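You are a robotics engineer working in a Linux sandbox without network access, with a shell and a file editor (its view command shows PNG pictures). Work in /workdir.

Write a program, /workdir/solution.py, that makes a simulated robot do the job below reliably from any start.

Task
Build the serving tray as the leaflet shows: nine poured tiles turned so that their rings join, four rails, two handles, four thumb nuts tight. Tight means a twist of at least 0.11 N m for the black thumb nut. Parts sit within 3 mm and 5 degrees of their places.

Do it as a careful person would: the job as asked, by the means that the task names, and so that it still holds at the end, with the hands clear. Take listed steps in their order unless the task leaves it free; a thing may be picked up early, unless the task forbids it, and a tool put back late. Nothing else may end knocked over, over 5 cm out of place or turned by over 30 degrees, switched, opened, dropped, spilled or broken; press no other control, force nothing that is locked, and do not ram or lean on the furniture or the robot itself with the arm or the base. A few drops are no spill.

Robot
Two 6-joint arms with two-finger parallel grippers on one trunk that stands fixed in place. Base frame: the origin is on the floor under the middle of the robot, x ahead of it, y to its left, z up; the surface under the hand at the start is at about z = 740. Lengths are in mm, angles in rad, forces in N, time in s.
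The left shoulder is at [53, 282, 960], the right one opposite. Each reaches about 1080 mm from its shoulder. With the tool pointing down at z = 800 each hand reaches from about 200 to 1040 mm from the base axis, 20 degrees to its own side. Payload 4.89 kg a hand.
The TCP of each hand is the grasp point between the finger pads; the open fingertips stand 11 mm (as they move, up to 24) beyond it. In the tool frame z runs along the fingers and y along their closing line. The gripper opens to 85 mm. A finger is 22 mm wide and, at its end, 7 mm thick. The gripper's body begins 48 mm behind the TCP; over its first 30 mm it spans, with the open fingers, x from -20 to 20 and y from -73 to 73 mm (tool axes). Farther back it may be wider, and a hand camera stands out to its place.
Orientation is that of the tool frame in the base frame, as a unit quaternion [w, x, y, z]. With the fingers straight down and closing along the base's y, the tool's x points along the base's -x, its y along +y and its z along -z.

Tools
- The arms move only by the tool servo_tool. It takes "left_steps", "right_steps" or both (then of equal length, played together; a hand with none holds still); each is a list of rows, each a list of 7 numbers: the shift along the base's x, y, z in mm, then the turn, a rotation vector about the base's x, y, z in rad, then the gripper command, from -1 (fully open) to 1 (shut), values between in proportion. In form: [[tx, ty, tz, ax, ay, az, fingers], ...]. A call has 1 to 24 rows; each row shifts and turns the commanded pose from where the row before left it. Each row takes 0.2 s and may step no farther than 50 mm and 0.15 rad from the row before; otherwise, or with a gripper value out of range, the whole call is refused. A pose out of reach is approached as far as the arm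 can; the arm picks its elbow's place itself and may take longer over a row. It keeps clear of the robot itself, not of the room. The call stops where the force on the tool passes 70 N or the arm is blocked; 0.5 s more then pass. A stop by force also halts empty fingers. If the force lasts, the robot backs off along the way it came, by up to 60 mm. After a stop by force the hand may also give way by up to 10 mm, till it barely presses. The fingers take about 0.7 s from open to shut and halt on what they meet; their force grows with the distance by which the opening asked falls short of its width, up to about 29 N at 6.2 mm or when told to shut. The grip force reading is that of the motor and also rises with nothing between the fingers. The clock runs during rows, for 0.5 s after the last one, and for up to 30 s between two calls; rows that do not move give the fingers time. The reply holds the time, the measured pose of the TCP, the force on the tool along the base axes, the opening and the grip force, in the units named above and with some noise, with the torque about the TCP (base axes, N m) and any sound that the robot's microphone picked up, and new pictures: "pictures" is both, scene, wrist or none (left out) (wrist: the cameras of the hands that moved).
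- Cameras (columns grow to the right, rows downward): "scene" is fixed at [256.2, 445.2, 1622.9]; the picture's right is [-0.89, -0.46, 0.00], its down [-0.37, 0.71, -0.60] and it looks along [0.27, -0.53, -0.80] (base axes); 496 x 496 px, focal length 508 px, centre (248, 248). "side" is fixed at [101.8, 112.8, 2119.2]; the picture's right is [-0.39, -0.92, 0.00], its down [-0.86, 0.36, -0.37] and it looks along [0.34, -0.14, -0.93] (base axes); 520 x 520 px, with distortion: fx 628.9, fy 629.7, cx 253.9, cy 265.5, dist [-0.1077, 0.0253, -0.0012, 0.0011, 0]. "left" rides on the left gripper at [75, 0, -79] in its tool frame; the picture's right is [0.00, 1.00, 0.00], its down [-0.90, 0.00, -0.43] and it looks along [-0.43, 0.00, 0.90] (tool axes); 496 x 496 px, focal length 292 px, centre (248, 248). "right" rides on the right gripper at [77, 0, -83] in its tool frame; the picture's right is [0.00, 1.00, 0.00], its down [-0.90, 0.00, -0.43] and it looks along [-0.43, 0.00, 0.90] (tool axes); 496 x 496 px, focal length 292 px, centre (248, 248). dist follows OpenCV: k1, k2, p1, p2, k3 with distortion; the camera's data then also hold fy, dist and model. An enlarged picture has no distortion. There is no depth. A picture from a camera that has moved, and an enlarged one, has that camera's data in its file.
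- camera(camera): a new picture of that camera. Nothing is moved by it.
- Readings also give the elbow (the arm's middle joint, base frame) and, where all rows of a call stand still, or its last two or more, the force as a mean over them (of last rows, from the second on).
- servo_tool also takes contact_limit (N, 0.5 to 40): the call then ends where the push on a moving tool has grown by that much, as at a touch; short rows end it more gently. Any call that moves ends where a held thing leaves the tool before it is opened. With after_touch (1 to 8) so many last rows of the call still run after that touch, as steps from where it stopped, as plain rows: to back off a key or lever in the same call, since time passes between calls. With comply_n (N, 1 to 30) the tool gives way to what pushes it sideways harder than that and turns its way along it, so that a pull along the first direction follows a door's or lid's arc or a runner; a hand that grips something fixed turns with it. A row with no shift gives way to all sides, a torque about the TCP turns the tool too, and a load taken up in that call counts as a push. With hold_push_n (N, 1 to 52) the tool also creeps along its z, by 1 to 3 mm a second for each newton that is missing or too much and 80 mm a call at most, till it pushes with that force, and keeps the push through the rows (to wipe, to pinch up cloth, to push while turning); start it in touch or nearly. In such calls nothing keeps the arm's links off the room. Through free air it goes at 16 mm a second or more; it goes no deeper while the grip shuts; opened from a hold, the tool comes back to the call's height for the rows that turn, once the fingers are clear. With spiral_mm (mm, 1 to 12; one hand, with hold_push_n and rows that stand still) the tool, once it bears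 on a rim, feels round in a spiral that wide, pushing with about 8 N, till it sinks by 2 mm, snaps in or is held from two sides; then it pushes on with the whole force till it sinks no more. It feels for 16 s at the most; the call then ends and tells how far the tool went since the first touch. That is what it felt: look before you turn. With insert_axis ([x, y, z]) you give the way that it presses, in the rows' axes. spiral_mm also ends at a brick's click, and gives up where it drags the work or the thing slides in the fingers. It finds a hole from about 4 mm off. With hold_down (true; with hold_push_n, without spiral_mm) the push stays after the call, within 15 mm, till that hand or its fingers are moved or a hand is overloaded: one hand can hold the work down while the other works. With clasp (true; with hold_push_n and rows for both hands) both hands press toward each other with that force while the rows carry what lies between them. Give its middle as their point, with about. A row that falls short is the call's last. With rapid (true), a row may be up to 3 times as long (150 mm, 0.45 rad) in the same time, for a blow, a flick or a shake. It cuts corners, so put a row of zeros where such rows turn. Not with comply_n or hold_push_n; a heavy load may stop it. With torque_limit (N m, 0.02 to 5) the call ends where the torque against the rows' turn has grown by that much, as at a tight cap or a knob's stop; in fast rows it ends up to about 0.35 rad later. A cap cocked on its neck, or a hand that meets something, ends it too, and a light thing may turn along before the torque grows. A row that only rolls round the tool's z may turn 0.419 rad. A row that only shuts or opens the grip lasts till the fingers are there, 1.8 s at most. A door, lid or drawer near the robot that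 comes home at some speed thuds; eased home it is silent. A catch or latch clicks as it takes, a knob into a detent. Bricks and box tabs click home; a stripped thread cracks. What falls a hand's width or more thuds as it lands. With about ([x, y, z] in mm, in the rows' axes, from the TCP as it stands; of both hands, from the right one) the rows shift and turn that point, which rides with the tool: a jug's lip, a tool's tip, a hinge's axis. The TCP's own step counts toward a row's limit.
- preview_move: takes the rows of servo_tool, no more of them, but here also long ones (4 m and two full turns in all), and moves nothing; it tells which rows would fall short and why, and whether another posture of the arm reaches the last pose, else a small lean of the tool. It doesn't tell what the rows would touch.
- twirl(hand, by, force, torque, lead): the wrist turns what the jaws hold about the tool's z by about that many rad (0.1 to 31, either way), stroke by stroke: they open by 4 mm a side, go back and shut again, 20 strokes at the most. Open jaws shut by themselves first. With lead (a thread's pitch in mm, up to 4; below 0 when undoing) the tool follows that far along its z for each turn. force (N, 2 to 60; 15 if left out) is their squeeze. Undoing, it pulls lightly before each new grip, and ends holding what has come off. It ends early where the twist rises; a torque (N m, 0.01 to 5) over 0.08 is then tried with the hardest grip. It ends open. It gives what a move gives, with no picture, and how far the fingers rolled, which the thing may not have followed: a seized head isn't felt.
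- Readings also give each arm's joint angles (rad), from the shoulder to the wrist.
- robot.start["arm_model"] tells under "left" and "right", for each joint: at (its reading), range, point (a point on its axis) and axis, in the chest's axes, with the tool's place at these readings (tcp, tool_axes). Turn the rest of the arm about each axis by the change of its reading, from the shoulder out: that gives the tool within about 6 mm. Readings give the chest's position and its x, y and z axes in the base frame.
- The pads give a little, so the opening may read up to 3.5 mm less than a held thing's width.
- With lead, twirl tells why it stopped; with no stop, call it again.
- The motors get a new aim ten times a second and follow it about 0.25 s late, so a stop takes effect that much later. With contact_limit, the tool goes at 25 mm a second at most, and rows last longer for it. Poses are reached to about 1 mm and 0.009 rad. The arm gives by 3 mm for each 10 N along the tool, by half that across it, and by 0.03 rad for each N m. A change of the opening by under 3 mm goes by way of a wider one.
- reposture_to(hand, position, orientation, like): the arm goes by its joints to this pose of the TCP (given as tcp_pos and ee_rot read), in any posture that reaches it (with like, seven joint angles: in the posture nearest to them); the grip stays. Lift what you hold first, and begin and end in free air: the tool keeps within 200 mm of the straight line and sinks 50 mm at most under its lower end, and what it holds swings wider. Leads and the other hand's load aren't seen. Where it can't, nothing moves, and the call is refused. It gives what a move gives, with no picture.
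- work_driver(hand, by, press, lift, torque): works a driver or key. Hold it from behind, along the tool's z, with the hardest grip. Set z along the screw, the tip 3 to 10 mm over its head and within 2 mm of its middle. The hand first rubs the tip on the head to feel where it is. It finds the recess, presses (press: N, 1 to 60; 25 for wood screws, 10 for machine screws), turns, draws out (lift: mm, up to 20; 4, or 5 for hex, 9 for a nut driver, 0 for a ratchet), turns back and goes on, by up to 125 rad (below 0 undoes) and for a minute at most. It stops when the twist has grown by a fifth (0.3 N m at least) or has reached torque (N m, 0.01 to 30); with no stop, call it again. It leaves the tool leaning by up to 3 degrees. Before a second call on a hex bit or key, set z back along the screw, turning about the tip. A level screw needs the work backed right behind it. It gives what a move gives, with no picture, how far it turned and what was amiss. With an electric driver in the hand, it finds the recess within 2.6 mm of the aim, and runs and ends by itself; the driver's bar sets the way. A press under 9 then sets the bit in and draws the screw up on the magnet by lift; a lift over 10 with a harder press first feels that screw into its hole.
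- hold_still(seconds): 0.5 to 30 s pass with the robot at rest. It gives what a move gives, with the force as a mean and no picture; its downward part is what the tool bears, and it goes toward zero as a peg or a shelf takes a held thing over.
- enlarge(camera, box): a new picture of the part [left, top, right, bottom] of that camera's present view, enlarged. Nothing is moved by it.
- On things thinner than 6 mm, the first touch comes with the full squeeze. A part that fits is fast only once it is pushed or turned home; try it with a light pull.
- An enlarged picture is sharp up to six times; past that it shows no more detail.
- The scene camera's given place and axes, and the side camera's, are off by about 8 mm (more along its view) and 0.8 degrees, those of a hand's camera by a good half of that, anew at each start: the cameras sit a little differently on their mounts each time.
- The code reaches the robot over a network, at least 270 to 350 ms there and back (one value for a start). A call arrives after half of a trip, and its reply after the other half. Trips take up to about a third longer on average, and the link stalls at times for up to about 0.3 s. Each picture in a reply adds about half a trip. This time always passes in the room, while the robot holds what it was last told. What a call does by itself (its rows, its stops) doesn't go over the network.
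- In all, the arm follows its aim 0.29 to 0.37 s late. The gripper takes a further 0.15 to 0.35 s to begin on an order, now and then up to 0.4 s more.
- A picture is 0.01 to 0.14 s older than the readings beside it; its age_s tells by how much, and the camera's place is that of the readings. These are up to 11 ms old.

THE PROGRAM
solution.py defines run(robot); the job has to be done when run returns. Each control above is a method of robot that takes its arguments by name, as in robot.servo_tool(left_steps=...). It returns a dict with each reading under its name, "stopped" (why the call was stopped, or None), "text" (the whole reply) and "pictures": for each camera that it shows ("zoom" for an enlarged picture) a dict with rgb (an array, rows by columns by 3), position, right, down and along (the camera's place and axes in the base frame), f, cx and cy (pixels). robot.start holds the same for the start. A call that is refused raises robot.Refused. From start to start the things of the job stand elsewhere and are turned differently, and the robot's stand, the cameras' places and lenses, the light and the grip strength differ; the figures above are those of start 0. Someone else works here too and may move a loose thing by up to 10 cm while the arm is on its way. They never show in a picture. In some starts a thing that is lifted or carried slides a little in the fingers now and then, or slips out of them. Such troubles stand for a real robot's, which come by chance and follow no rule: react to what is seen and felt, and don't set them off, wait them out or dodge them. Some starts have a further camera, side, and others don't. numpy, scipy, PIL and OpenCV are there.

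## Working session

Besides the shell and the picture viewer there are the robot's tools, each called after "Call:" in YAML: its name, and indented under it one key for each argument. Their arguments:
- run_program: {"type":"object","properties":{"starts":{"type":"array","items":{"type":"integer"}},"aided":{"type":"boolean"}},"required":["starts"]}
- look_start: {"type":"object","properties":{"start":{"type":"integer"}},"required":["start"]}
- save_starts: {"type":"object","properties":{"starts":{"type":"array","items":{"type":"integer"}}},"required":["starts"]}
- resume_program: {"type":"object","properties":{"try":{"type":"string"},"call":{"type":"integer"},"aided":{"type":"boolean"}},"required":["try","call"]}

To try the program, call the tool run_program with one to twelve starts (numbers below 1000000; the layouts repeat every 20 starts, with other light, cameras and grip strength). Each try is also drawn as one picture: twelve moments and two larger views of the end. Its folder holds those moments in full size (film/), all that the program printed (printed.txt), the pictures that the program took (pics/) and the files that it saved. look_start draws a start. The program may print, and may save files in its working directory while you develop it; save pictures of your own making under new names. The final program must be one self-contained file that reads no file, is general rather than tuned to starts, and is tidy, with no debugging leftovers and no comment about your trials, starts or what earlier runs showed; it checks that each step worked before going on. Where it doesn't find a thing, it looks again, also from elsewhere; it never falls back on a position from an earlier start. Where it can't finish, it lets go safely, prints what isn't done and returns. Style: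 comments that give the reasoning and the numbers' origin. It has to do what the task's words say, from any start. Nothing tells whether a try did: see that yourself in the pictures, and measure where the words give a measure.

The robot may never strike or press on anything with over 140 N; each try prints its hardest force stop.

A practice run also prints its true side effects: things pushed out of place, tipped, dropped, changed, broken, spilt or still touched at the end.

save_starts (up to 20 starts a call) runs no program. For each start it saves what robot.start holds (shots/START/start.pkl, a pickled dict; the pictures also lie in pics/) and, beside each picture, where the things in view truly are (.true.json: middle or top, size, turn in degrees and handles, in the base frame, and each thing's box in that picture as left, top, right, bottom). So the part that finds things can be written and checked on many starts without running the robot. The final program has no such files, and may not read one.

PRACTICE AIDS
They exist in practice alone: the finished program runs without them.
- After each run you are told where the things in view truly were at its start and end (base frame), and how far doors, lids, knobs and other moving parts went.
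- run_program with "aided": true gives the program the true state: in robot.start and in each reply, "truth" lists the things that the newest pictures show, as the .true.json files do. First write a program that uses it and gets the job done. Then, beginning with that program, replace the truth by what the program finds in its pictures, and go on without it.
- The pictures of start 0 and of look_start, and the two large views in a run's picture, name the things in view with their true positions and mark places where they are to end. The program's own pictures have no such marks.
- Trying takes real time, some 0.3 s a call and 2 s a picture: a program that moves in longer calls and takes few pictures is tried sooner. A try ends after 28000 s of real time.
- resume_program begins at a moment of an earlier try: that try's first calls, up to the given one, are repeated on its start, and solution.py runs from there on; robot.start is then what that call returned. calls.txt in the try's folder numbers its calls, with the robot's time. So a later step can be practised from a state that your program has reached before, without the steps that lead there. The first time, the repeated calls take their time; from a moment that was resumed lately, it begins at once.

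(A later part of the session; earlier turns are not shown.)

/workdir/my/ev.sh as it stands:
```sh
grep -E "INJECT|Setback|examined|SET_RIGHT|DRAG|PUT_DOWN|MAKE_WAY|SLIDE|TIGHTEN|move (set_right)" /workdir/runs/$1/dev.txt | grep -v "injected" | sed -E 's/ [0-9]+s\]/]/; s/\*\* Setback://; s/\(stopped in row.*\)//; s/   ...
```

View /workdir/my/o.png

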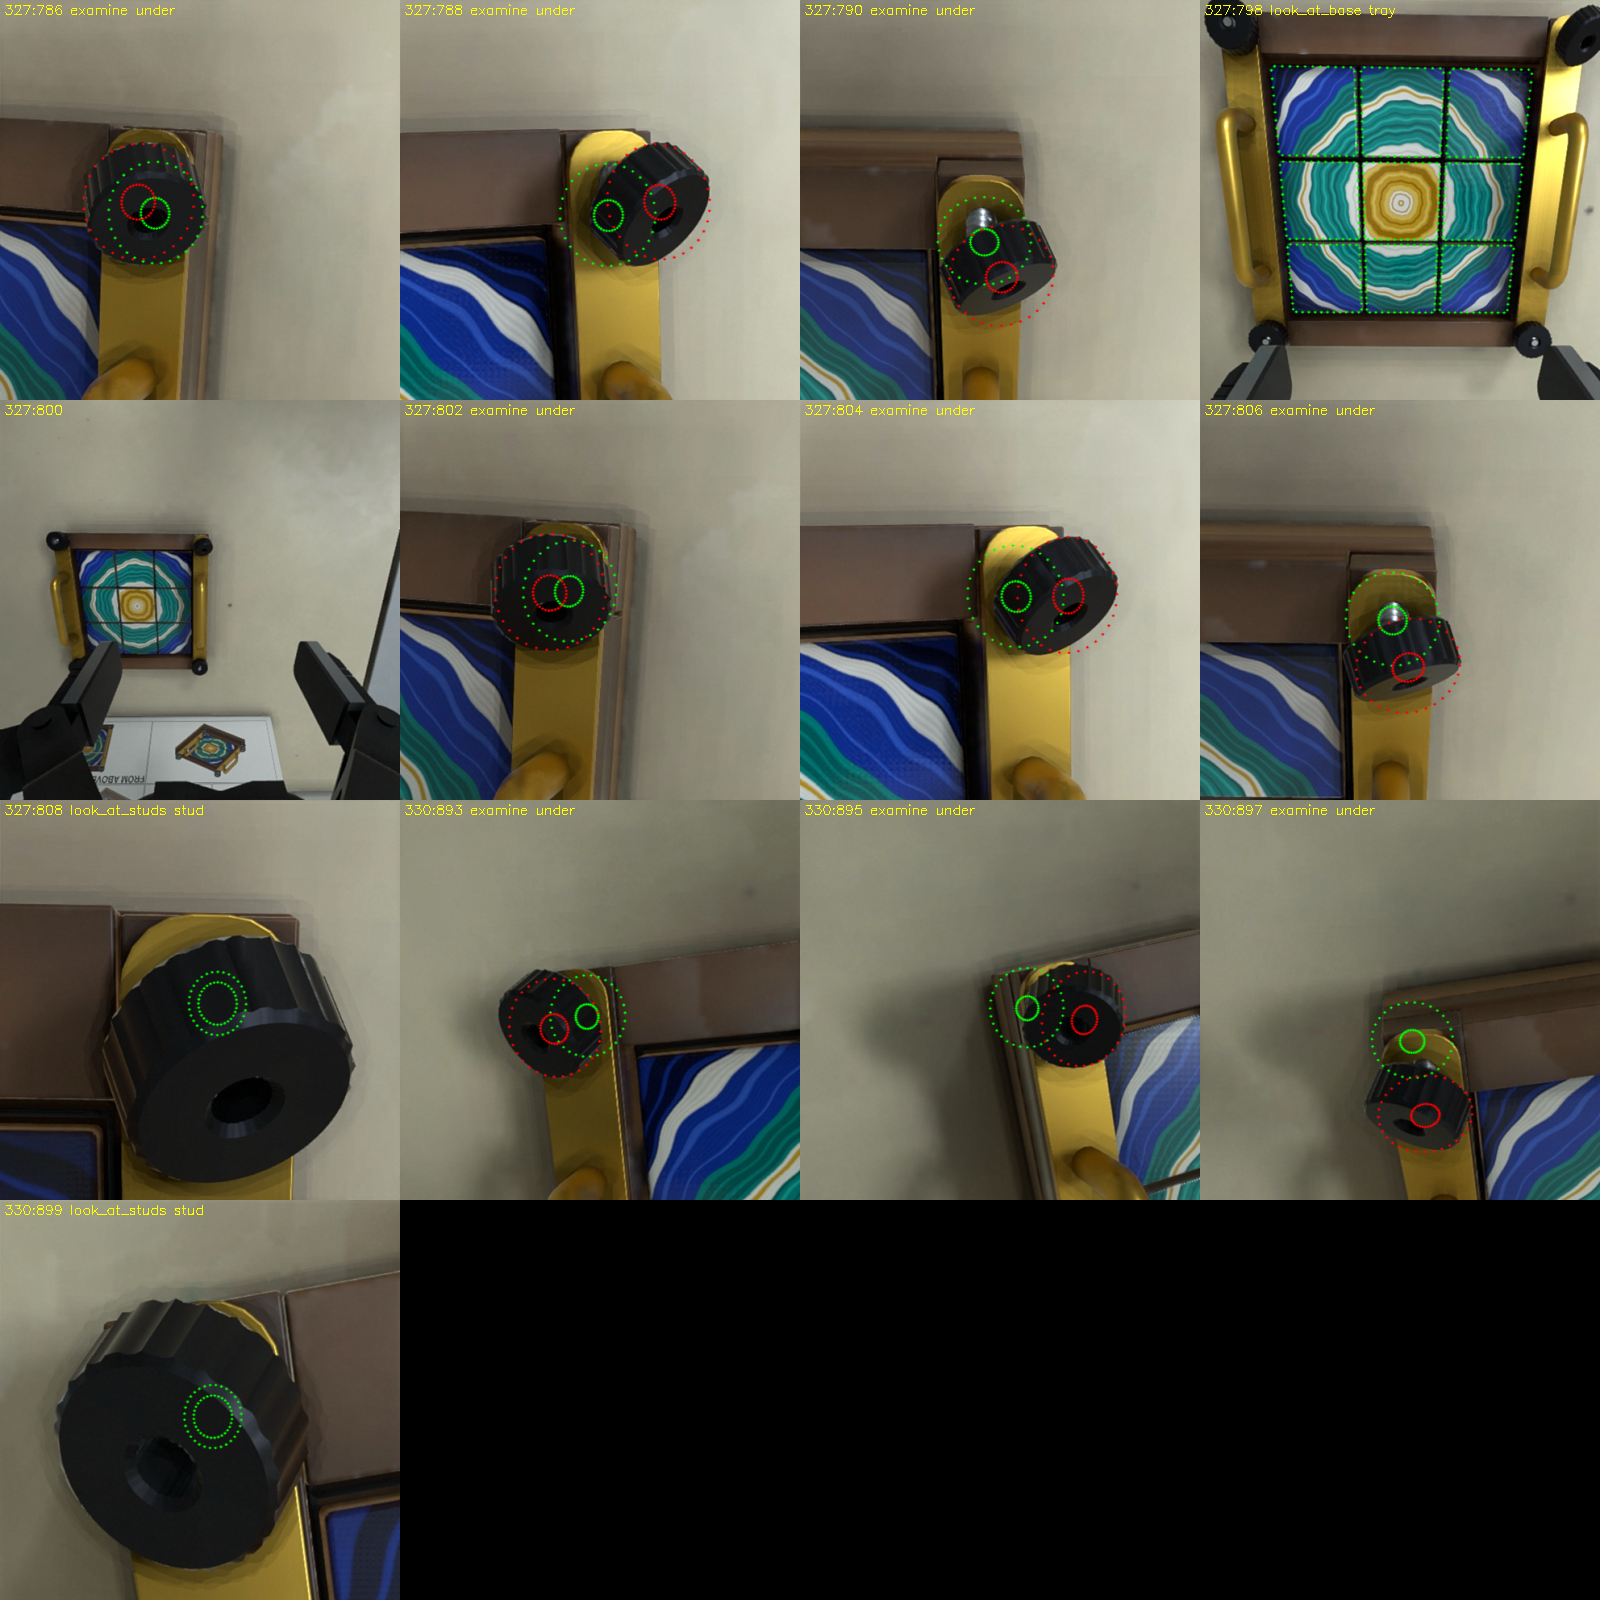

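```bash
cd /workdir; for s in 328 329; do echo == $s; sh my/ev.sh 035_start$s 150 | head -14; done; grep -n "INJECT" runs/035_start328/dev.txt; awk '/INJECT/{f=1} f' runs/035_start328/dev.txt | head -24 | cut -c1-190; echo;  awk '/INJECT/{f=1} f' runs/035_start329/dev.txt | head -40 | cut -c1-190
```

```text
== 328
[90] INJECT drop edge tile f 0.8 roll 0.0 bottom 31
[107] the base is not to be found.
[120] the base is not to be found.
[133] the base is not to be found.
[146] the base is not to be found.
[159] the base is not to be found.
[172] the base is not to be found.
[185] the base is not to be found.
[198] the base is not to be found.
[211] the base is not to be found.
[224] the base is not to be found.
[237] the base is not to be found.
[250] the base is not to be found.
[263] the base is not to be found.
== 329
[66] MAKE_WAY
[71] PUT_DOWN
[104] INJECT drop edge tile f 0.62 roll 0.5 bottom 40
[119] examined True edge tile [552.7 -36.7 755.5] tilt 8 roll 8 on table False
[157] the right arm was stopped .
[169] examined True edge tile [501.3 8.7 750.9] tilt 21 roll 20 on table False
[190] INJECT drop edge tile f 0.59 roll 0.0 bottom 28
[218] examined False edge tile [702.3 -79. 746.4] tilt 16 roll -9 on table False
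[224] examined True edge tile [ 639.1 -175.5 740.4] tilt 0 roll 0 on table True
[226] the edge tile is not where it was.
[239] examined False edge tile [700.8 -77.7 749.1] tilt 14 roll 0 on table False
[247] examined False edge tile [666.9 35.4 745.3] tilt 48 roll -8 on table False
[261] examined False edge tile [ 640.1 -175.7 745.7] tilt 18 roll -17 on table False
[278] no edge tile is to be found.
28:[90 202s] INJECT drop edge tile f 0.8 roll 0.0 bottom 31
[90 202s] INJECT drop edge tile f 0.8 roll 0.0 bottom 31
[93 208s] ** Setback: injected.
[93 208s]   RECOVER
[94 210s]     move free_hand free off [0.5 0.6 0.7] F [ 0.   -0.24 -0.02] M [-0.02 -0.03  0.02] w 0.1
[97 216s]     climb look_at_base base [-0.  0.  0.] [0. 0. 0.] 0.25
[97 216s]   FIND_BASE
[107 235s] ** Setback: the base is not to be found.
[107 235s]   RECOVER
[110 241s]     climb look_at_base base [-0.  0.  0.] [0. 0. 0.] 0.25
[110 241s]   FIND_BASE
[120 260s] ** Setback: the base is not to be found.
[120 260s]   RECOVER
[123 266s]     climb look_at_base base [-0.  0.  0.] [0. 0. 0.] 0.25
[123 266s]   FIND_BASE
[133 285s] ** Setback: the base is not to be found.
[133 285s]   RECOVER
[136 291s]     climb look_at_base base [-0.  0.  0.] [0. 0. 0.] 0.25
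[136 291s]   FIND_BASE
[146 310s] ** Setback: the base is not to be found.
[146 310s]   RECOVER
[149 316s]     climb look_at_base base [-0.  0.  0.] [0. 0. 0.] 0.25
[149 316s]   FIND_BASE
[159 335s] ** Setback: the base is not to be found.
[159 335s]   RECOVER

[104 242s] INJECT drop edge tile f 0.62 roll 0.5 bottom 40
[107 249s] ** Setback: injected.
[107 249s]   RECOVER
[108 252s]     move free_hand free off [ 0.9 -1.2  0.4] F [-0.08 -0.04  0.07] M [-0.02 -0.01  0.05] w 0.2
[111 257s]     climb look_at_base base [0. 0. 0.] [0. 0. 0.] 0.55
[111 257s]     ribs look_at_base 1 [0.3 0.  0. ] [ 0.  0. -0.] n 36 
[111 257s]   SEARCH
[113 261s]   EXAMINE
[119 273s]     climb examine edge tile [ 0.   0.6 15.8] [8.6 0.  0. ] 0.78
[119 273s]     rim examine edge tile [-0.2 -0.  -0.7] [-1.   0.5 -1.9] g0.97 like 0.73
[119 273s]   examined True edge tile [552.7 -36.7 755.5] tilt 8 roll 8 on table False
[119 273s] PICK edge tile right [553. -37. 756.] yaw -4 tilt 8 lean 0.0 tips 2.5 open 62 room 9.4
[121 278s]     rim pick edge tile [ 0.5 -0.3  0. ] [ 0.  -0.   0.3] g0.98 like 0.64
[123 283s]     move close_on free off [-0.2  0.3  0.6] F [-0.08  0.   -0.06] M [-0.01 -0.01  0.02] w 62.2
[124 285s]     picked w 49.9 [-0.22  0.   24.1 ]
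[124 285s]   line_up [-53.   0.   0.] yaw -3 h 5.4
[126 288s]     rim check_hold edge tile [ 0.   0.2 -0.1] [0. 0. 0.] g1.00 
[126 288s]     rim check_hold edge tile [-0.   0.2 -0. ] [0.  0.  0.1] g1.00 
[128 293s]     settled 0.49 calls 1
[129 294s]     move lay_tile STOP ow 5 (right hand): the force on the tool changed by as much as  off [-0.7 -0.9  4.6] F [-0.6  0.5 -1.6] M [-0.01  0.01  0.01] w 49.9
[134 302s]     climb look_at_base base [-0. -1.  0.] [ 0.  0. -0.] 0.86
[134 302s]     ribs look_at_base 1 [-0.1  0.8  0. ] [0. 0. 0.] n 32 
[134 302s]     rim sits edge tile [ 0.5 -0.1 -0.2] [ 0.3  0.8 -0.2] g0.92 like 0.58
[134 302s]     misfit [0.6 0.7]
[134 302s] PICK edge tile right [ 373. -284.  740.] yaw 2 tilt 0 lean 0.0 tips 2.5 open 62 room 71.3
[136 308s]     rim pick edge tile [ 0.4 -0.2  0. ] [-0.   0.  -1.6] g0.98 like 0.67
[138 312s]     move close_on free off [ 0.8  0.  -0.2] F [ 0.13 -0.23 -0.09] M [0.02 0.01 0.  ] w 62.1
[139 315s]     picked w 50.0 [ 0.73  0.   23.24]
[139 315s]   line_up [ -0. -53.   0.] yaw 87 h 5.4
[141 321s]     rim check_hold edge tile [ 1.7 -0.6  0. ] [-0.  -0.3 -0. ] g0.59 
[141 321s]     rim check_hold edge tile [-0.8  0.8  5.1] [ 0.  -0.1 -0.1] g0.98 
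[145 328s]     settled 0.33 calls 3
[146 331s]     move lay_tile STOP ow 6 (right hand): the force on the tool changed by as much as  off [0.3 0.1 1.4] F [-0.03 -0.12  1.45] M [ 0.01 -0.03  0.01] w 50.0
[151 340s]     climb look_at_base base [0. 0. 0.] [0.  0.  0.6] 0.88
[151 340s]     ribs look_at_base 1 [-0.  -0.2  0. ] [ 0.   0.  -0.6] n 28 
[151 340s]     rim sits edge tile [-0.4 -0.3  0.4] [-0.1 -0.6 -0.1] g0.89 like 0.43
[151 340s]     misfit [0.6 0.7]
[151 340s] PICK edge tile right [428. -13. 740.] yaw -122 tilt 0 lean 0.0 tips 2.5 open 62 room 33.4
[153 347s]     rim pick edge tile [-0.7  0.3 -0. ] [-0.   0.  -2.6] g0.98 like 0.73
[155 351s]     move close_on free off [-0.9 -0.9 -1.5] F [ 0.21 -0.03  0.14] M [ 0.01 -0.03  0.02] w 61.9
```

```bash
cd /workdir; cat src/b_parts.py
```

```text
# ---------------------------------------------------------------- the parts

# The kit's sizes (mm) and colours, as measured in close pictures from the hand cameras.
PITCH = 53.0  # from cell to cell: a 50 mm tile, a 2 mm rib and 1 mm of play
STUD = 91.0  # from the base's middle to its studs, both ways; also from a rail's middle to its holes
BOARD = 12.0  # the base's thickness
STUD_TIP = 32.0  # over the base's upper face
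SHOULDER = 81.0  # from a rail's middle to where its half-height ends begin
RIB = 3.4  # the height of the ribs between the cells
BOW = 32.0  # the height of the axis of a handle's bar
TOPPLED = np.radians(100.6)  # the roll of a handle that lies on its bar and on the edge of its strip
STUD_RIM = np.r_[2 * CIRCLE, 3 * CIRCLE - UP], np.r_[CIRCLE, CIRCLE]  # both edges of the chamfer at a stud's tip
NUT_UNDERSIDE = np.r_[11.4 * CIRCLE, 3.45 * CIRCLE] + 11 * UP, np.r_[CIRCLE, CIRCLE]  # the rim of an upturned nut
RIB_OUTLINE = np.array([[1.0, 0.0], [1.0, 1.8], [0.3, RIB]])  # half of a rib's section: across, up
TABLE = 740.0  # the table's nominal height, which serves until it is measured
# N m. The task asks for 0.11. The wrist's reading scatters by 0.02 and peaks 0.04 above the twist that stays.
TWIST = 0.18

COLOURS = {"table": (120, 120, 120), "white": (155, 165, 185), "gold": (145, 120, 40), "teal": (20, 100, 115),
           "blue": (30, 50, 145), "navy": (22, 28, 65), "walnut": (108, 88, 83), "brass": (135, 102, 28),
           "black": (26, 28, 33), "wood": (109, 88, 72)}
# The rings of the finished picture: each one's outer radius from the tray's middle, and its colour.
RINGS = ((8, "white"), (29, "gold"), (36.3, "white"), (58.5, "teal"), (65.5, "white"), (76, "teal"),
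         (87.3, "blue"), (93.5, "white"), (999, "navy"))


class Kind:
    """A sort of part. Its origin is the middle of its underside, and x runs along it.

    `turns` is the number of headings in which it looks the same, and `tips` lists the heights over its underside
    to which the fingertips may come down on it, best first. A tile's `cell` is the one whose pattern it bears.
    """

    def __init__(self, name, half, height, turns, tips, colour=None, cell=None, end_height=None):
        self.name, self.half, self.height = name, np.array(half, float), height
        self.turns, self.tips, self.colour, self.cell = turns, tips, colour, cell
        self.end_height = height if end_height is None else end_height
        self.long = half[0] > half[1]
        self.bevel = 0.38 if cell else 0.15 if colour == "walnut" else 0.0
        self.width, self.tall = (10, 36) if colour == "brass" else (2 * half[1], height)
        # A rail's top is no darker than the shadow round it, so it is told by its hue.
        self.weights = np.float32([1, 1, 0.15 if colour == "walnut" else 1])

    def covers(self, points, margin=0.0):
        if self is NUT:
            return np.hypot(points[..., 0], points[..., 1]) <= self.half[0] + margin
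        return (np.abs(points[..., :2]) <= self.half + margin).all(-1)

    def top(self, points):
        return np.where(np.abs(points[..., 0]) > SHOULDER, self.end_height, self.height)

    def paint(self, points):
        """The colours of the part's upper face at the points."""
        if self.cell is None:
            return np.array(COLOURS[self.colour])
        radius = np.linalg.norm(points[..., :2] + PITCH * np.array(self.cell), axis=-1)
        return np.array([COLOURS[name] for _, name in RINGS])[np.searchsorted([r for r, _ in RINGS], radius)]

    @functools.cache
    def pattern(self, step, margin=6.0):
        """A raster of points on the part and on the table round it, and their tones as a camera blurs them."""
        half = np.round((self.half + margin) / step) * step
        points = plane_points(np.eye(4), *half, step / 3)
        rgb = np.where(self.covers(points)[..., None], self.paint(points), COLOURS["table"]).astype(np.float32)
        tones = tone(cv2.GaussianBlur(rgb, (0, 0), 1.2 / (step / 3))[::3, ::3]) * self.weights
        points = points[::3, ::3]
        points[..., 2] = self.top(points)
        return points, tones

    @functools.cache
    def blocks(self):
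        """Convex pieces, each given by its corners, that make up the part's body."""
        if self is NUT:
            return [np.r_[12 * CIRCLE[::2], 12 * CIRCLE[::2] + self.height * UP]]
        if self is HANDLE:
            bow = [[-45, 0, 7], [-45, 0, 25], [-38, 0, BOW], [38, 0, BOW], [45, 0, 25], [45, 0, 7]]
            ball = 4.5 * np.r_[CIRCLE[::8], np.roll(CIRCLE[::4], 1, axis=1)]
            bars = [np.r_[ball + a, ball + b] for a, b in zip(bow, bow[1:])]
            return [cuboid(101, 6, 0, 3), cuboid(96, 10, 0, 3), *bars]
        if self in RAILS:
            return [cuboid(SHOULDER, 10, 0, 18), cuboid(101, 10, self.end_height - 9, self.end_height)]
        return [cuboid(*self.half, 0, self.height or -BOARD)]

    def lowest(self, T):
        return apply(T, np.concatenate(self.blocks()))[:, 2].min()

    @functools.cache
    def rim(self):
        """Points on the edges of the upper face, and the directions that lead out of it there."""
        if self is NUT:
            points, normals = np.r_[11.4 * CIRCLE, 4.35 * CIRCLE], np.r_[CIRCLE, CIRCLE]
        else:
            marks = []
            for axis in (0, 1):
                span = self.half[1 - axis] - (7.5 if self is HANDLE else 2.5)
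                for along in np.linspace(-span, span, max(int(span / 2), 5)):
                    for sign in (-1, 1):
                        normal = sign * np.eye(3)[axis]
                        marks.append((normal * (self.half[axis] - self.bevel) + along * np.eye(3)[1 - axis], normal))
            if self.long:
                marks += [(3.5 * d + [sign * STUD, 0, 0], -d) for sign in (-1, 1) for d in CIRCLE[::2]]
            points, normals = map(np.array, zip(*marks))
        return points + np.outer(self.top(points), UP), normals


class Tray(Kind):
    """The base with the parts that are in place on it, taken as one thing. Its origin is on the base's top."""

    def __init__(self, done=()):
        super().__init__("base", (101, 101), 0, 4, (), "wood")
        self.done = tuple(done)
        self.cells = [tuple(np.round(slot[:2, 3] / PITCH).astype(int)) for kind, slot in done if kind.cell]

    def paint(self, points):
        flat = np.abs(points[..., :2])
        ribs = (np.abs(wrap(flat - PITCH / 2, PITCH)).min(-1) < 1.3) & (flat.max(-1) < SHOULDER)
        rgb = np.where(ribs[..., None], COLOURS["black"], COLOURS["wood"])
        for kind, slot in self.done:
            local = apply(inverse(slot), points)
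            covered = kind.covers(local)
            rgb[covered] = kind.paint(local[covered])
        return rgb

    def top(self, points):
        height = np.zeros(points.shape[:-1])
        for kind, slot in self.done:
            height[kind.covers(apply(inverse(slot), points), 1.5)] = slot[2, 3] + kind.height
        return height

    def rim(self):
        """The rims of the tiles."""
        rims = [(apply(slot, kind.rim()[0]), kind.rim()[1] @ slot[:3, :3].T) for kind, slot in self.done if kind.cell]
        return [np.concatenate(both) for both in zip(*rims)]


MIDDLE = Kind("middle tile", (25, 25), 10, 4, (2.5, 5.5), cell=(0, 0))
EDGE = Kind("edge tile", (25, 25), 10, 1, (2.5, 5.5), cell=(1, 0))
CORNER = Kind("corner tile", (25, 25), 10, 1, (4, 5.5), cell=(1, 1))
LOW_RAIL = Kind("lower rail", (101, 10), 18, 2, (11, 13.5), "walnut", end_height=9)
HIGH_RAIL = Kind("upper rail", (101, 10), 18, 2, (11, 13.5), "walnut")
HANDLE = Kind("handle", (101, 10), 3, 2, (14, 22), "brass")
NUT = Kind("thumb nut", (12, 12), 11, 1, (3, 5.5), "black")
RAILS = (LOW_RAIL, HIGH_RAIL)
KINDS = (MIDDLE, EDGE, CORNER, *RAILS, HANDLE, NUT)


def likeness(view, kind, T, margin=6.0):
    """Correlation (1 at best) between the picture and a part lying at T, and the picture's contrast."""
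    points, tones = kind.pattern(1.5, margin)
    seen = view.sample(apply(T, points), view.tones) * kind.weights
    # Where a flank of the part faces the camera, the rim beyond it shows that flank, not the table.
    foot = along_ray(apply(inverse(T), view.eye), points, 0)
    known = np.isfinite(seen[..., 0])
    if known.mean() < 0.9:
        return 0.0, 0.0
    known &= kind.covers(points) | ~kind.covers(foot)
    seen, tones = seen[known] - seen[known].mean(0), tones[known] - tones[known].mean(0)
    product = (seen * tones).sum()
    return product / np.sqrt((seen ** 2).sum() * (tones ** 2).sum() + 1e-9), product / (tones ** 2).sum()


def is_turned_so(view, kind, T):
    """Whether the tile at T shows this pattern, turned so, rather than another. Glare dims all alike."""
    best = max((likeness(view, other, T @ pose(yaw=i * QUARTER), 0.0)[0], other is kind and i == 0)
               for other in (MIDDLE, EDGE, CORNER) for i in range(4 // other.turns))
    return best[0] > 0.2 and best[1]


def climb(views, kind, T, axes=(0, 1, 5), first=3.0, last=0.5, margin=6.0):
    """Slides and turns T, along and about these of its axes, to where the likeness is best."""
    def score(trial):
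        return np.mean([likeness(view, kind, trial, margin)[0] for view in views])

    moves = np.eye(6)[list(axes)] / [1, 1, 1, 25, kind.half[0], kind.half[0]]
    best, size = score(T), first
    while size >= last:
        trials = [nudged(T, move * size * sign) for move in moves for sign in (-1, 1)]
        scores = [score(trial) for trial in trials]
        if max(scores) > best + 1e-4:
            best, T = max(scores), trials[np.argmax(scores)]
        else:
            size /= 2
    return best, T


class Part:
    def __init__(self, kind, T, score=0.0):
        self.kind, self.T, self.score = kind, T, score
        self.sure, self.upturned, self.tried = False, False, []

    def flip(self):
        """Takes the underside for the top: a nut's outline stays, and one sort of rail becomes the other."""
        self.T = self.T @ rolled(np.pi, self.kind.height / 2)
        self.kind = {LOW_RAIL: HIGH_RAIL, HIGH_RAIL: LOW_RAIL, NUT: NUT}[self.kind]

    def grip_line(self):
        """A frame in the middle of what the fingers take of it: x along the part, z as near upright as can be."""
        return self.T @ pose(UP * (BOW if self.kind is HANDLE else self.kind.height / 2)) @ rolled(-roll_of(self.T))

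    def is_same(self, other):
        """Whether the two look alike and lie alike."""
        off = inverse(other.T) @ self.T
        return (self.kind.colour == other.kind.colour and self.kind.cell == other.kind.cell
                and abs(off[0, 3]) < 0.3 * self.kind.half[0] + 5 and abs(off[1, 3]) < 10
                and (self.kind is NUT or abs(wrap(yaw_of(off), 2 * np.pi / self.kind.turns)) < 0.25))

    def overlaps(self, other):
        """Whether the two cannot both be there: a middle point of one lies in the other."""
        return any(b.kind.covers(apply(inverse(b.T) @ a.T, np.outer([-0.5, 0, 0.5], [a.kind.half[0], 0, 0]))).any()
                   for a, b in ((self, other), (other, self)))


def is_gone(view, part):
    """Whether the view shows the part's place, but not the part."""
    points = corners(part.T, *(part.kind.half + 10))
    return np.isfinite(view.sample(points)).all() and likeness(view, part.kind, part.T)[0] < 0.3


def without_doubles(parts):
    kept = []
    for part in sorted(parts, key=lambda p: -p.score):
        if not any(part.overlaps(other) for other in kept):
            kept.append(part)
    return kept


def find_parts(view, frame, radius, kinds=KINDS, least=0.6, margin=6.0):
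    """The parts that lie level with the frame, within about that radius of it, and are at least that alike."""
    step, hits = 3.0, []
    blurred = cv2.GaussianBlur(view.tones, (0, 0), 1.0 * view.f / (view.eye[2] - frame[2, 3]))
    for i, yaw in enumerate(yaw_of(frame) + np.radians(np.arange(-45, 45, 3.75))):
        points = plane_points(pose(frame[:3, 3] + 8 * UP, yaw), radius, radius, step)
        image = view.sample(points, blurred)
        image = np.where(np.isnan(image), np.nanmedian(image[::4, ::4], axis=(0, 1)), image)
        for kind in kinds:
            # Only large parts need the fine steps in heading; both sorts of rail look alike at this size.
            if (i % 3 and kind.half[0] < 50) or (i and kind is NUT) or (kind is LOW_RAIL and HIGH_RAIL in kinds):
                continue
            for quarter in range(1 if kind is NUT else 4 // kind.turns):
                model = np.ascontiguousarray(np.rot90(kind.pattern(step, margin)[1], quarter))
                match = cv2.matchTemplate(image * kind.weights, model, cv2.TM_CCOEFF_NORMED)
                peaks = (match > least - 0.05) & (match == cv2.dilate(match, np.ones((7, 7), np.uint8)))
                for row, col in np.argwhere(peaks):
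                    place = points[row + model.shape[0] // 2, col + model.shape[1] // 2] - 8 * UP
                    hits.append(Part(kind, pose(place, yaw + quarter * QUARTER), match[row, col]))
    parts = []
    for kind in kinds:
        strong = [hit for hit in hits if hit.kind is kind and likeness(view, kind, hit.T, margin)[1] > 0.2]
        for hit in without_doubles(strong):
            for sort in RAILS if kind in RAILS else (kind,):
                score, T = climb([view], sort, hit.T, margin=margin)
                if score > least and likeness(view, sort, T, margin)[1] > 0.3:
                    # A part that the picture's border cuts may seem shifted, so a whole view of it ranks higher.
                    cut = np.isnan(view.sample(corners(T, *(sort.half + 6), sort.height))).any()
                    parts.append(Part(sort, T, score - 0.15 * cut))
    return without_doubles(parts)


def edge_profiles(view, T, rim, across):
    """How clear an edge there is, from 0 to 1, along a short line across each rim point."""
    points, normals = rim
    lines = points[:, None] + normals[:, None] * across[:, None]
    sideways = np.cross(UP, normals)[:, None, None] * np.linspace(-0.4, 0.4, 5)[:, None]
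    colour = np.log(view.sample(apply(T, lines[:, :, None] + sideways)).mean(2) + 20)
    pixel = np.linalg.norm(view.eye - T[:3, 3]) / view.f
    width = max(1.5, 0.6 * pixel / (across[1] - across[0]))
    step = gaussian_filter1d(colour, width, axis=1, order=1, mode="nearest") * 2.5 * width
    # Shadows change only the lightness, so that counts for less than the colour.
    size = np.nan_to_num(np.linalg.norm(step - 0.6 * step.mean(-1, keepdims=True), axis=-1))
    return size / (0.5 * size + 0.5 * size.max(1, keepdims=True) + 0.05)


def fit_rim(views, T, rim, spread, reach=3.0, pivot=None):
    """Moves T so that the rim lies on edges. `spread` is how far it may be off along and about the pivot's axes.

    Returns the pose and the share of the rim points in view that have an edge right there.
    """
    points, normals = rim
    pivot = T if pivot is None else pivot
    relative, x, chance = inverse(pivot) @ T, np.zeros(6), np.random.default_rng(0)
    scatter = np.eye(6)
    for span in (reach, np.sqrt(reach), 1.0):
        across = np.linspace(-1.3 * span, 1.3 * span, 27 + 2 * int(3 * span))
        here, *near = [nudged(pivot, (x + dx) * spread) @ relative for dx in [np.zeros(6), *0.01 * np.eye(6)]]
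        profiles, slopes = [], []
        for view in views:
            seen = np.isfinite(view.sample(apply(here, points))[:, 0])
            profiles.append(edge_profiles(view, here, rim, across)[seen])
            moved = [view.on_plane(view.project(apply(other, points)), here, points[:, 2]) for other in near]
            slopes.append(100 * ((np.array(moved) - points) * normals).sum(-1)[:, seen])
        profiles, slopes = np.vstack(profiles), np.hstack(slopes)
        if len(profiles) < 12:
            return T, 0.0

        def clarity(steps):
            column = (steps @ slopes - across[0]) / (across[1] - across[0])
            return map_coordinates(profiles, [np.indices(column.shape)[1], column], order=1)

        # Random trials are drawn ever closer round the best ones; single edges would mislead a local search.
        step = np.zeros(6)
        for count in (3000,) + (500,) * 6:
            trials = chance.multivariate_normal(step, scatter, count)
            best = trials[np.argsort(0.005 * ((x + trials) ** 2).sum(1) - clarity(trials).mean(1))[:30]]
            step, scatter = best.mean(0), 1.5 * np.cov(best.T)
        x = x + step
        scatter = np.linalg.inv(np.eye(6) + slopes @ slopes.T / len(profiles) / (0.2 * span) ** 2)
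    return nudged(pivot, x * spread) @ relative, (clarity(step[None]) > 0.4).mean()


# ---------------------------------------------------------------- parts that lie anyhow

def evidence(view, kind, known):
    """For each pixel: 1 if it has the part's colour, -1 if not, and 0 if one of the known parts accounts for it."""
    red, blue, light = np.moveaxis(cv2.GaussianBlur(view.tones, (0, 0), 0.8), -1, 0)
    # In glare and in shade, the wood is 0.05 to 0.3 redder than the table and brass 0.35 to 1.1 less blue.
    # A nut is 0.5 to 0.7 darker; in glare only 0.2, but then it is 0.25 bluer, which no shadow is.
    if kind is HANDLE:
        coloured, mistakable = blue < -0.35, (HANDLE, MIDDLE)
    elif kind is NUT:
        coloured = (light - 2 * blue < -0.55) & (np.abs(blue - 0.1) < 0.3) & (np.abs(red) < 0.16)
        mistakable = (NUT,)
    else:
        coloured, mistakable = (red > 0.05) & (blue > -0.35), RAILS
    accounted = np.zeros(red.shape, np.uint8)
    for part in sorted(known, key=lambda p: p.T[2, 3] + p.kind.height):
        same = part.kind in mistakable or (kind in RAILS and part.kind.colour == "wood")
        accounted[view.silhouette(part.kind, part.T) > 0] = same
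    return np.float32(np.where(coloured, 1.0 - cv2.dilate(accounted, np.ones((5, 5))), -1.0) * np.isfinite(red))


def shares(view, signs, kind, T):
    """How much of a part at T shows its colour, how much another, and how much of a 6 mm border has its colour too."""
    mask = view.silhouette(kind, T)
    border = cv2.distanceTransform(1 - mask, cv2.DIST_L2, 3) < 6 * view.f / np.linalg.norm(view.eye - T[:3, 3])
    inside, border = signs[mask > 0], signs[border & (mask == 0)]
    return np.array([found.sum() / max(len(found), 1) for found in (inside > 0, inside < 0, border > 0)])


def find_patches(view, signs, kind, frame, radius, allowed):
    """Rough poses for the part, where a patch of about its size has its colour."""
    step, hits = 3.0, []
    for yaw in np.radians(np.arange(0, 180, 5) if kind.long else [0]):
        points = plane_points(pose(frame[:3, 3] + 22 * UP, yaw), radius, radius, step)
        image = np.float32((view.sample(points, signs) > 0) & allowed(points))
        share = cv2.blur(image, (7, round(2 * kind.half[0] / step)), borderType=cv2.BORDER_CONSTANT)
        peaks = (share > (0.2 if kind.long else 0.35)) & (share == cv2.dilate(share, np.ones((21, 21), np.uint8)))
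        for row, col in np.argwhere(peaks):
            hits.append(Part(kind, pose(points[row, col] - kind.tall / 2 * UP, yaw), share[row, col]))
    return without_doubles(hits)


def fit_body(views, signs, kind, T):
    """The pose near T, lying on any side, whose outlines best cover what speaks for the part in the views."""
    middle = pose(UP * kind.tall / 2)
    scale = np.array([8, 4, 6, 0.3, 5 / kind.half[0], 4 / kind.half[0]])

    def improve(start, images, size):
        def place(x):
            return start @ middle @ pose(x[:3], axes=turn([0, x[4], x[5]])) @ rolled(x[3]) @ inverse(middle)

        def cost(x):
            return -sum(image[view.silhouette(kind, place(x * scale)) > 0].sum() for view, image in zip(views, images))

        fit = minimize(cost, np.zeros(6), method="Nelder-Mead",
                       options=dict(initial_simplex=size * np.r_[np.zeros((1, 6)), np.eye(6)], maxfev=250))
        return fit.fun, place(fit.x * scale)

    # Blurred and with little penalty, the evidence draws the outline from farther off.
    blurred = [cv2.GaussianBlur(np.maximum(image, -0.15), (0, 0), 3) for image in signs]
    fits = []
    for i in range(4 if kind in RAILS else 6):
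        start = T @ (pose(yaw=i * np.pi / 5) @ rolled(QUARTER * (i > 0), 5.5) if kind is NUT else
                     rolled(i * (QUARTER if kind in RAILS else np.pi / 3), kind.tall / 2))
        fit = None, start
        for images, size in ((blurred, 1.5), (signs, 0.7), (signs, -0.4)):
            fit = improve(fit[1], images, size)
        fits.append(fit)
    return min(fits, key=lambda fit: fit[0])[1]


# ---------------------------------------------------------------- the base

def rib_marks(view, base, reach, filled=()):
    """Both edges of the bare ribs where they show near their expected places: (axis, offset, pixels)."""
    across = np.arange(-reach, reach + 0.01, 0.1)
    marks = []
    for axis, line, cell in np.ndindex(2, 4, 3):
        if any((c[axis] in (line - 2, line - 1)) and c[1 - axis] == cell - 1 for c in filled):
            continue
        offset = (line - 1.5) * PITCH
        for along in (cell - 1 + np.linspace(-0.3, 0.3, 4)) * PITCH:
            local = np.zeros((len(across), 5, 3))
            local[..., axis], local[..., 1 - axis] = offset + across[:, None], along + np.linspace(-2, 2, 5)
            red = view.sample(apply(base, local))[..., 0].mean(1)
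            if np.isnan(red).any():
                continue
            first = last = np.argmin(gaussian_filter1d(red, 5))
            dark, wood = red[first], min(red[:5].mean(), red[-5:].mean())
            if wood < 1.6 * dark + 10:
                continue
            level = (dark + wood) / 2
            while first > 0 and red[first] < level:
                first -= 1
            while last < len(red) - 1 and red[last] < level:
                last += 1
            edges = np.zeros((2, 3))
            edges[:, 1 - axis] = along
            edges[0, axis] = offset + across[first] + 0.1 * (red[first] - level) / (red[first] - red[first + 1])
            edges[1, axis] = offset + across[last] - 0.1 * (red[last] - level) / (red[last] - red[last - 1])
            if edges[1, axis] - edges[0, axis] < 5:
                marks.append((axis, offset, *view.project(apply(base, edges)).ravel()))
    return np.array(marks).reshape(-1, 6)


def rib_errors(view, base, marks):
    """How far (mm) the ribs' middles are seen from where that base pose puts them."""
    axis, n = marks[:, 0].astype(int), np.arange(len(marks))
    eye = apply(inverse(base), view.eye)
    error = 0
    for sign, pixels in ((-1, marks[:, 2:4]), (1, marks[:, 4:6])):
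        seen = view.on_plane(pixels, base)[n, axis]
        slope = (seen - eye[axis]) / eye[2]
        # On the far side of a rib the outline is its top, not its foot.
        outline = (RIB_OUTLINE[:, 0] + sign * slope[:, None] * RIB_OUTLINE[:, 1]).max(1)
        error = error + (seen - marks[:, 1] - sign * outline) / 2
    return error


def fit_ribs(views, base, reaches, filled=(), height=False, mount=None):
    """Refines the base's pose on its ribs; if asked, also its height and the camera's mount.

    Returns the pose, the mount, and the least number of marks that agree in any view and direction.
    """
    x = np.r_[base[:3, 3], yaw_of(base), np.zeros(6) if mount is None else mount]
    free = np.array([True, True, height, True] + [mount is not None] * 6)
    scale = np.array([1, 1, 1, 0.01, 1, 1, 1, 0.01, 0.01, 0.01])

    def errors(values):
        x[free] = values
        if mount is not None:
            for view in views:
                view.set_mount(x[4:])
        return [rib_errors(view, pose(x[:3], x[3]), m) for view, m in zip(views, marks)]

    for reach in reaches:
        marks = [rib_marks(view, pose(x[:3], x[3]), reach, filled) for view in views]
        start = x[free]
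        # A weak pull toward the start keeps a fit on few marks from wandering.
        fit = least_squares(lambda v: np.concatenate(errors(v) + [(v - start) / scale[free] / 100]), start,
                            loss="soft_l1", f_scale=0.15, x_scale=scale[free])
        final = errors(fit.x)
    good = min((np.abs(e[m[:, 0] == axis]) < 0.45).sum() for e, m in zip(final, marks) for axis in (0, 1))
    return pose(x[:3], x[3]), x[4:], good
```

```bash
cd /workdir; awk -F'[[ ]' '$2>=155 && $2<=280' runs/035_start329/dev.txt | cut -c1-170;  python3 my/show.py 4 400 035_start328:97-101 035_start329:161-165,197-226,235-239
```

```text
[155 351s]     move close_on free off [-0.9 -0.9 -1.5] F [ 0.21 -0.03  0.14] M [ 0.01 -0.03  0.02] w 61.9
[156 354s]     picked w 50.1 [ 1.13  0.   22.03]
[156 354s]   line_up [53.  0.  0.] yaw -3 h 5.4
[157 358s]     move go STOP ow 15 (right hand): the held thing left the tool; the commanded off [-87.7 -15.9   8.2] F [-1.1 -0.1  0.8] M [ 0.   -0.03 -0.03] w 0.0
[157 358s] ** Setback: the right arm was stopped (stopped in row 15 (right hand): the held thing left the tool; the commanded pose is now the measured one).
[157 358s]   RECOVER
[158 360s]     move free_hand free off [ 0.8 -1.4 -1.6] F [ 0.15 -0.12 -0.03] M [ 0.   -0.01  0.01] w 0.0
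[161 367s]     climb look_at_base base [ 0. -0.  0.] [0.  0.  0.6] 0.83
[161 367s]     ribs look_at_base 1 [0.3 0.2 0. ] [ 0.   0.  -0.6] n 28 
[161 367s]   SEARCH
[163 370s]   EXAMINE
[169 383s]     climb examine edge tile [-0.   4.6 11. ] [22.3  0.   0. ] 0.78
[169 383s]     rim examine edge tile [ 0.7 -0.4 -0.4] [-3.  -7.7 -2.3] g0.97 like 0.71
[169 383s]   examined True edge tile [501.3   8.7 750.9] tilt 21 roll 20 on table False
[169 383s] PICK edge tile right [501.   9. 751.] yaw -76 tilt 21 lean 0.0 tips 5.5 open 62 room 18.1
[171 389s]     rim pick edge tile [-0.6  0.3 -0. ] [ 0.   0.  -0.2] g0.86 like 0.69
[173 394s]     move close_on free off [-0.6 -0.4  0.6] F [-0.11 -0.1   0.16] M [-0.01 -0.02 -0.01] w 62.7
[174 396s]     picked w 50.3 [ 0.38  0.   27.17]
[174 396s]   line_up [53.  0.  0.] yaw -3 h 5.4
[176 400s]     rim check_hold edge tile [ 0.4 -0.   0.9] [ 0.   0.7 -0.3] g0.98 
[176 400s]     rim check_hold edge tile [3.1 0.  1.3] [ 0.  -6.7 -0.3] g0.84 
[177 403s]     settled 0.45 calls 0
[178 404s]     move lay_tile STOP ow 4 (right hand): the force on the tool changed by as much as  off [-0.5 -0.4  3.7] F [-0.6  0.5 -0.1] M [0.01 0.   0.06] w 50.3
[183 412s]     climb look_at_base base [-1. -0.  0.] [0.  0.  0.6] 0.88
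[183 412s]     ribs look_at_base 1 [0.5 0.3 0. ] [ 0.   0.  -0.6] n 20 
[183 412s]     rim sits edge tile [-1.  -0.2  1.1] [-0.1 -0.4  0.3] g0.99 like 0.63
[183 412s]     misfit [1.2 1.3]
[183 412s] PICK edge tile right [ 803. -304.  740.] yaw -26 tilt 0 lean 0.0 tips 2.5 open 62 room 24.1
[185 418s]     rim pick edge tile [ 0.1 -0.1  0. ] [-0.   0.  -2.2] g0.98 like 0.69
[187 422s]     move close_on free off [-0.4  0.1  0.4] F [ 0.08 -0.14 -0.4 ] M [ 0.03 -0.01 -0.01] w 62.0
[188 424s]     picked w 50.1 [-0.35  0.   24.03]
[190 431s] INJECT drop edge tile f 0.59 roll 0.0 bottom 28
[194 441s] ** Setback: injected.
[194 441s]   RECOVER
[195 443s]     move free_hand free off [ 1.   0.2 -0.1] F [ 0.13 -0.04  0.1 ] M [0.03 0.   0.  ] w 0.0
[198 450s]     climb look_at_base base [0. 0. 0.] [0.  0.  0.6] 0.89
[198 450s]     ribs look_at_base 1 [ 0.3 -0.2  0. ] [ 0.   0.  -0.5] n 20 
[198 450s]   SEARCH
[200 454s]     shares suspects edge tile [0.97 0.03 0.79]
[202 459s]     shares suspects edge tile [0.97 0.03 0.77]
[204 464s]     shares suspects edge tile [0.97 0.03 0.74]
[206 470s]     shares suspects edge tile [0.57 0.09 0.37]
[208 476s]     shares suspects edge tile [0.91 0.09 0.57]
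[210 481s]     shares suspects edge tile [0.83 0.17 0.65]
[212 486s]   EXAMINE
[218 498s]     climb examine edge tile [-6.  0.  6.] [-8.6 13.7  1. ] 0.26
[218 498s]   examined False edge tile [702.3 -79.  746.4] tilt 16 roll -9 on table False
[218 498s]     shares suspects edge tile [0. 0. 0.]
[218 498s]   EXAMINE
[224 510s]     climb examine edge tile [5.1 3.1 0.7] [-2.4  0.6  8.4] 0.48
[224 510s]     rim examine edge tile [ 0.9 -0.3 -1. ] [ 2.1 -1.5 -0.2] g0.77 like 0.31
[224 510s]   examined True edge tile [ 639.1 -175.5  740.4] tilt 0 roll 0 on table True
[224 510s] PICK edge tile right [ 639. -175.  740.] yaw -53 tilt 0 lean 0.0 tips 2.5 open 62 room 5.4
[226 516s]     rim pick edge tile [ 5.4 -0.  -0. ] [-0.   0.  -0.4] g0.98 like 0.09
[226 516s] ** Setback: the edge tile is not where it was.
[226 516s]   RECOVER
[229 522s]     climb look_at_base base [0. 0. 0.] [0.  0.  0.6] 0.88
[229 522s]     ribs look_at_base 1 [0.  0.1 0. ] [ 0.   0.  -0.6] n 20 
[229 522s]   SEARCH
[231 526s]     shares suspects edge tile [0.91 0.09 0.63]
[233 531s]     shares suspects edge tile [0.62 0.38 0.17]
[233 531s]   EXAMINE
[239 544s]     climb examine edge tile [-2.1  0.   8.7] [ -0.  -13.8  -0. ] 0.25
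[239 544s]   examined False edge tile [700.8 -77.7 749.1] tilt 14 roll 0 on table False
[241 548s]     shares suspects edge tile [0.93 0.07 0.68]
[241 548s]   EXAMINE
[247 562s]     climb examine edge tile [-13.6   7.7   4.9] [-2.7 48.  -8.4] 0.41
[247 562s]     rim examine edge tile [-0.2 -0.6  0.6] [-5.5  1.   0.3] g0.48 like 0.23
[247 562s]   examined False edge tile [666.9  35.4 745.3] tilt 48 roll -8 on table False
[249 567s]     shares suspects edge tile [0.51 0.07 0.36]
[251 572s]     shares suspects edge tile [0.91 0.09 0.56]
[253 578s]     shares suspects edge tile [0.81 0.19 0.66]
[255 583s]     shares suspects edge tile [0. 0. 0.]
[255 583s]   EXAMINE
[261 596s]     climb examine edge tile [4.4 1.5 5.3] [-16.6  -7.    3.9] 0.47
[261 596s]     rim examine edge tile [ 3.3 -0.5 -1.2] [5.7 6.2 1.7] g0.55 like 0.28
[261 596s]   examined False edge tile [ 640.1 -175.7  745.7] tilt 18 roll -17 on table False
[263 601s]     shares suspects edge tile [0. 0. 0.]
[265 606s]     shares suspects edge tile [0. 0. 0.]
[268 616s]     shares suspects edge tile [0.46 0.02 0.37]
[270 622s]     shares suspects edge tile [0.97 0.03 0.79]
[272 627s]     shares suspects edge tile [0.97 0.03 0.78]
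[274 632s]     shares suspects edge tile [0.97 0.03 0.7 ]
[276 637s]     shares suspects edge tile [0. 0. 0.]
[278 642s]     shares suspects edge tile [0. 0. 0.]
[278 642s] ** Setback: no edge tile is to be found.
[278 642s]   RECOVER
```

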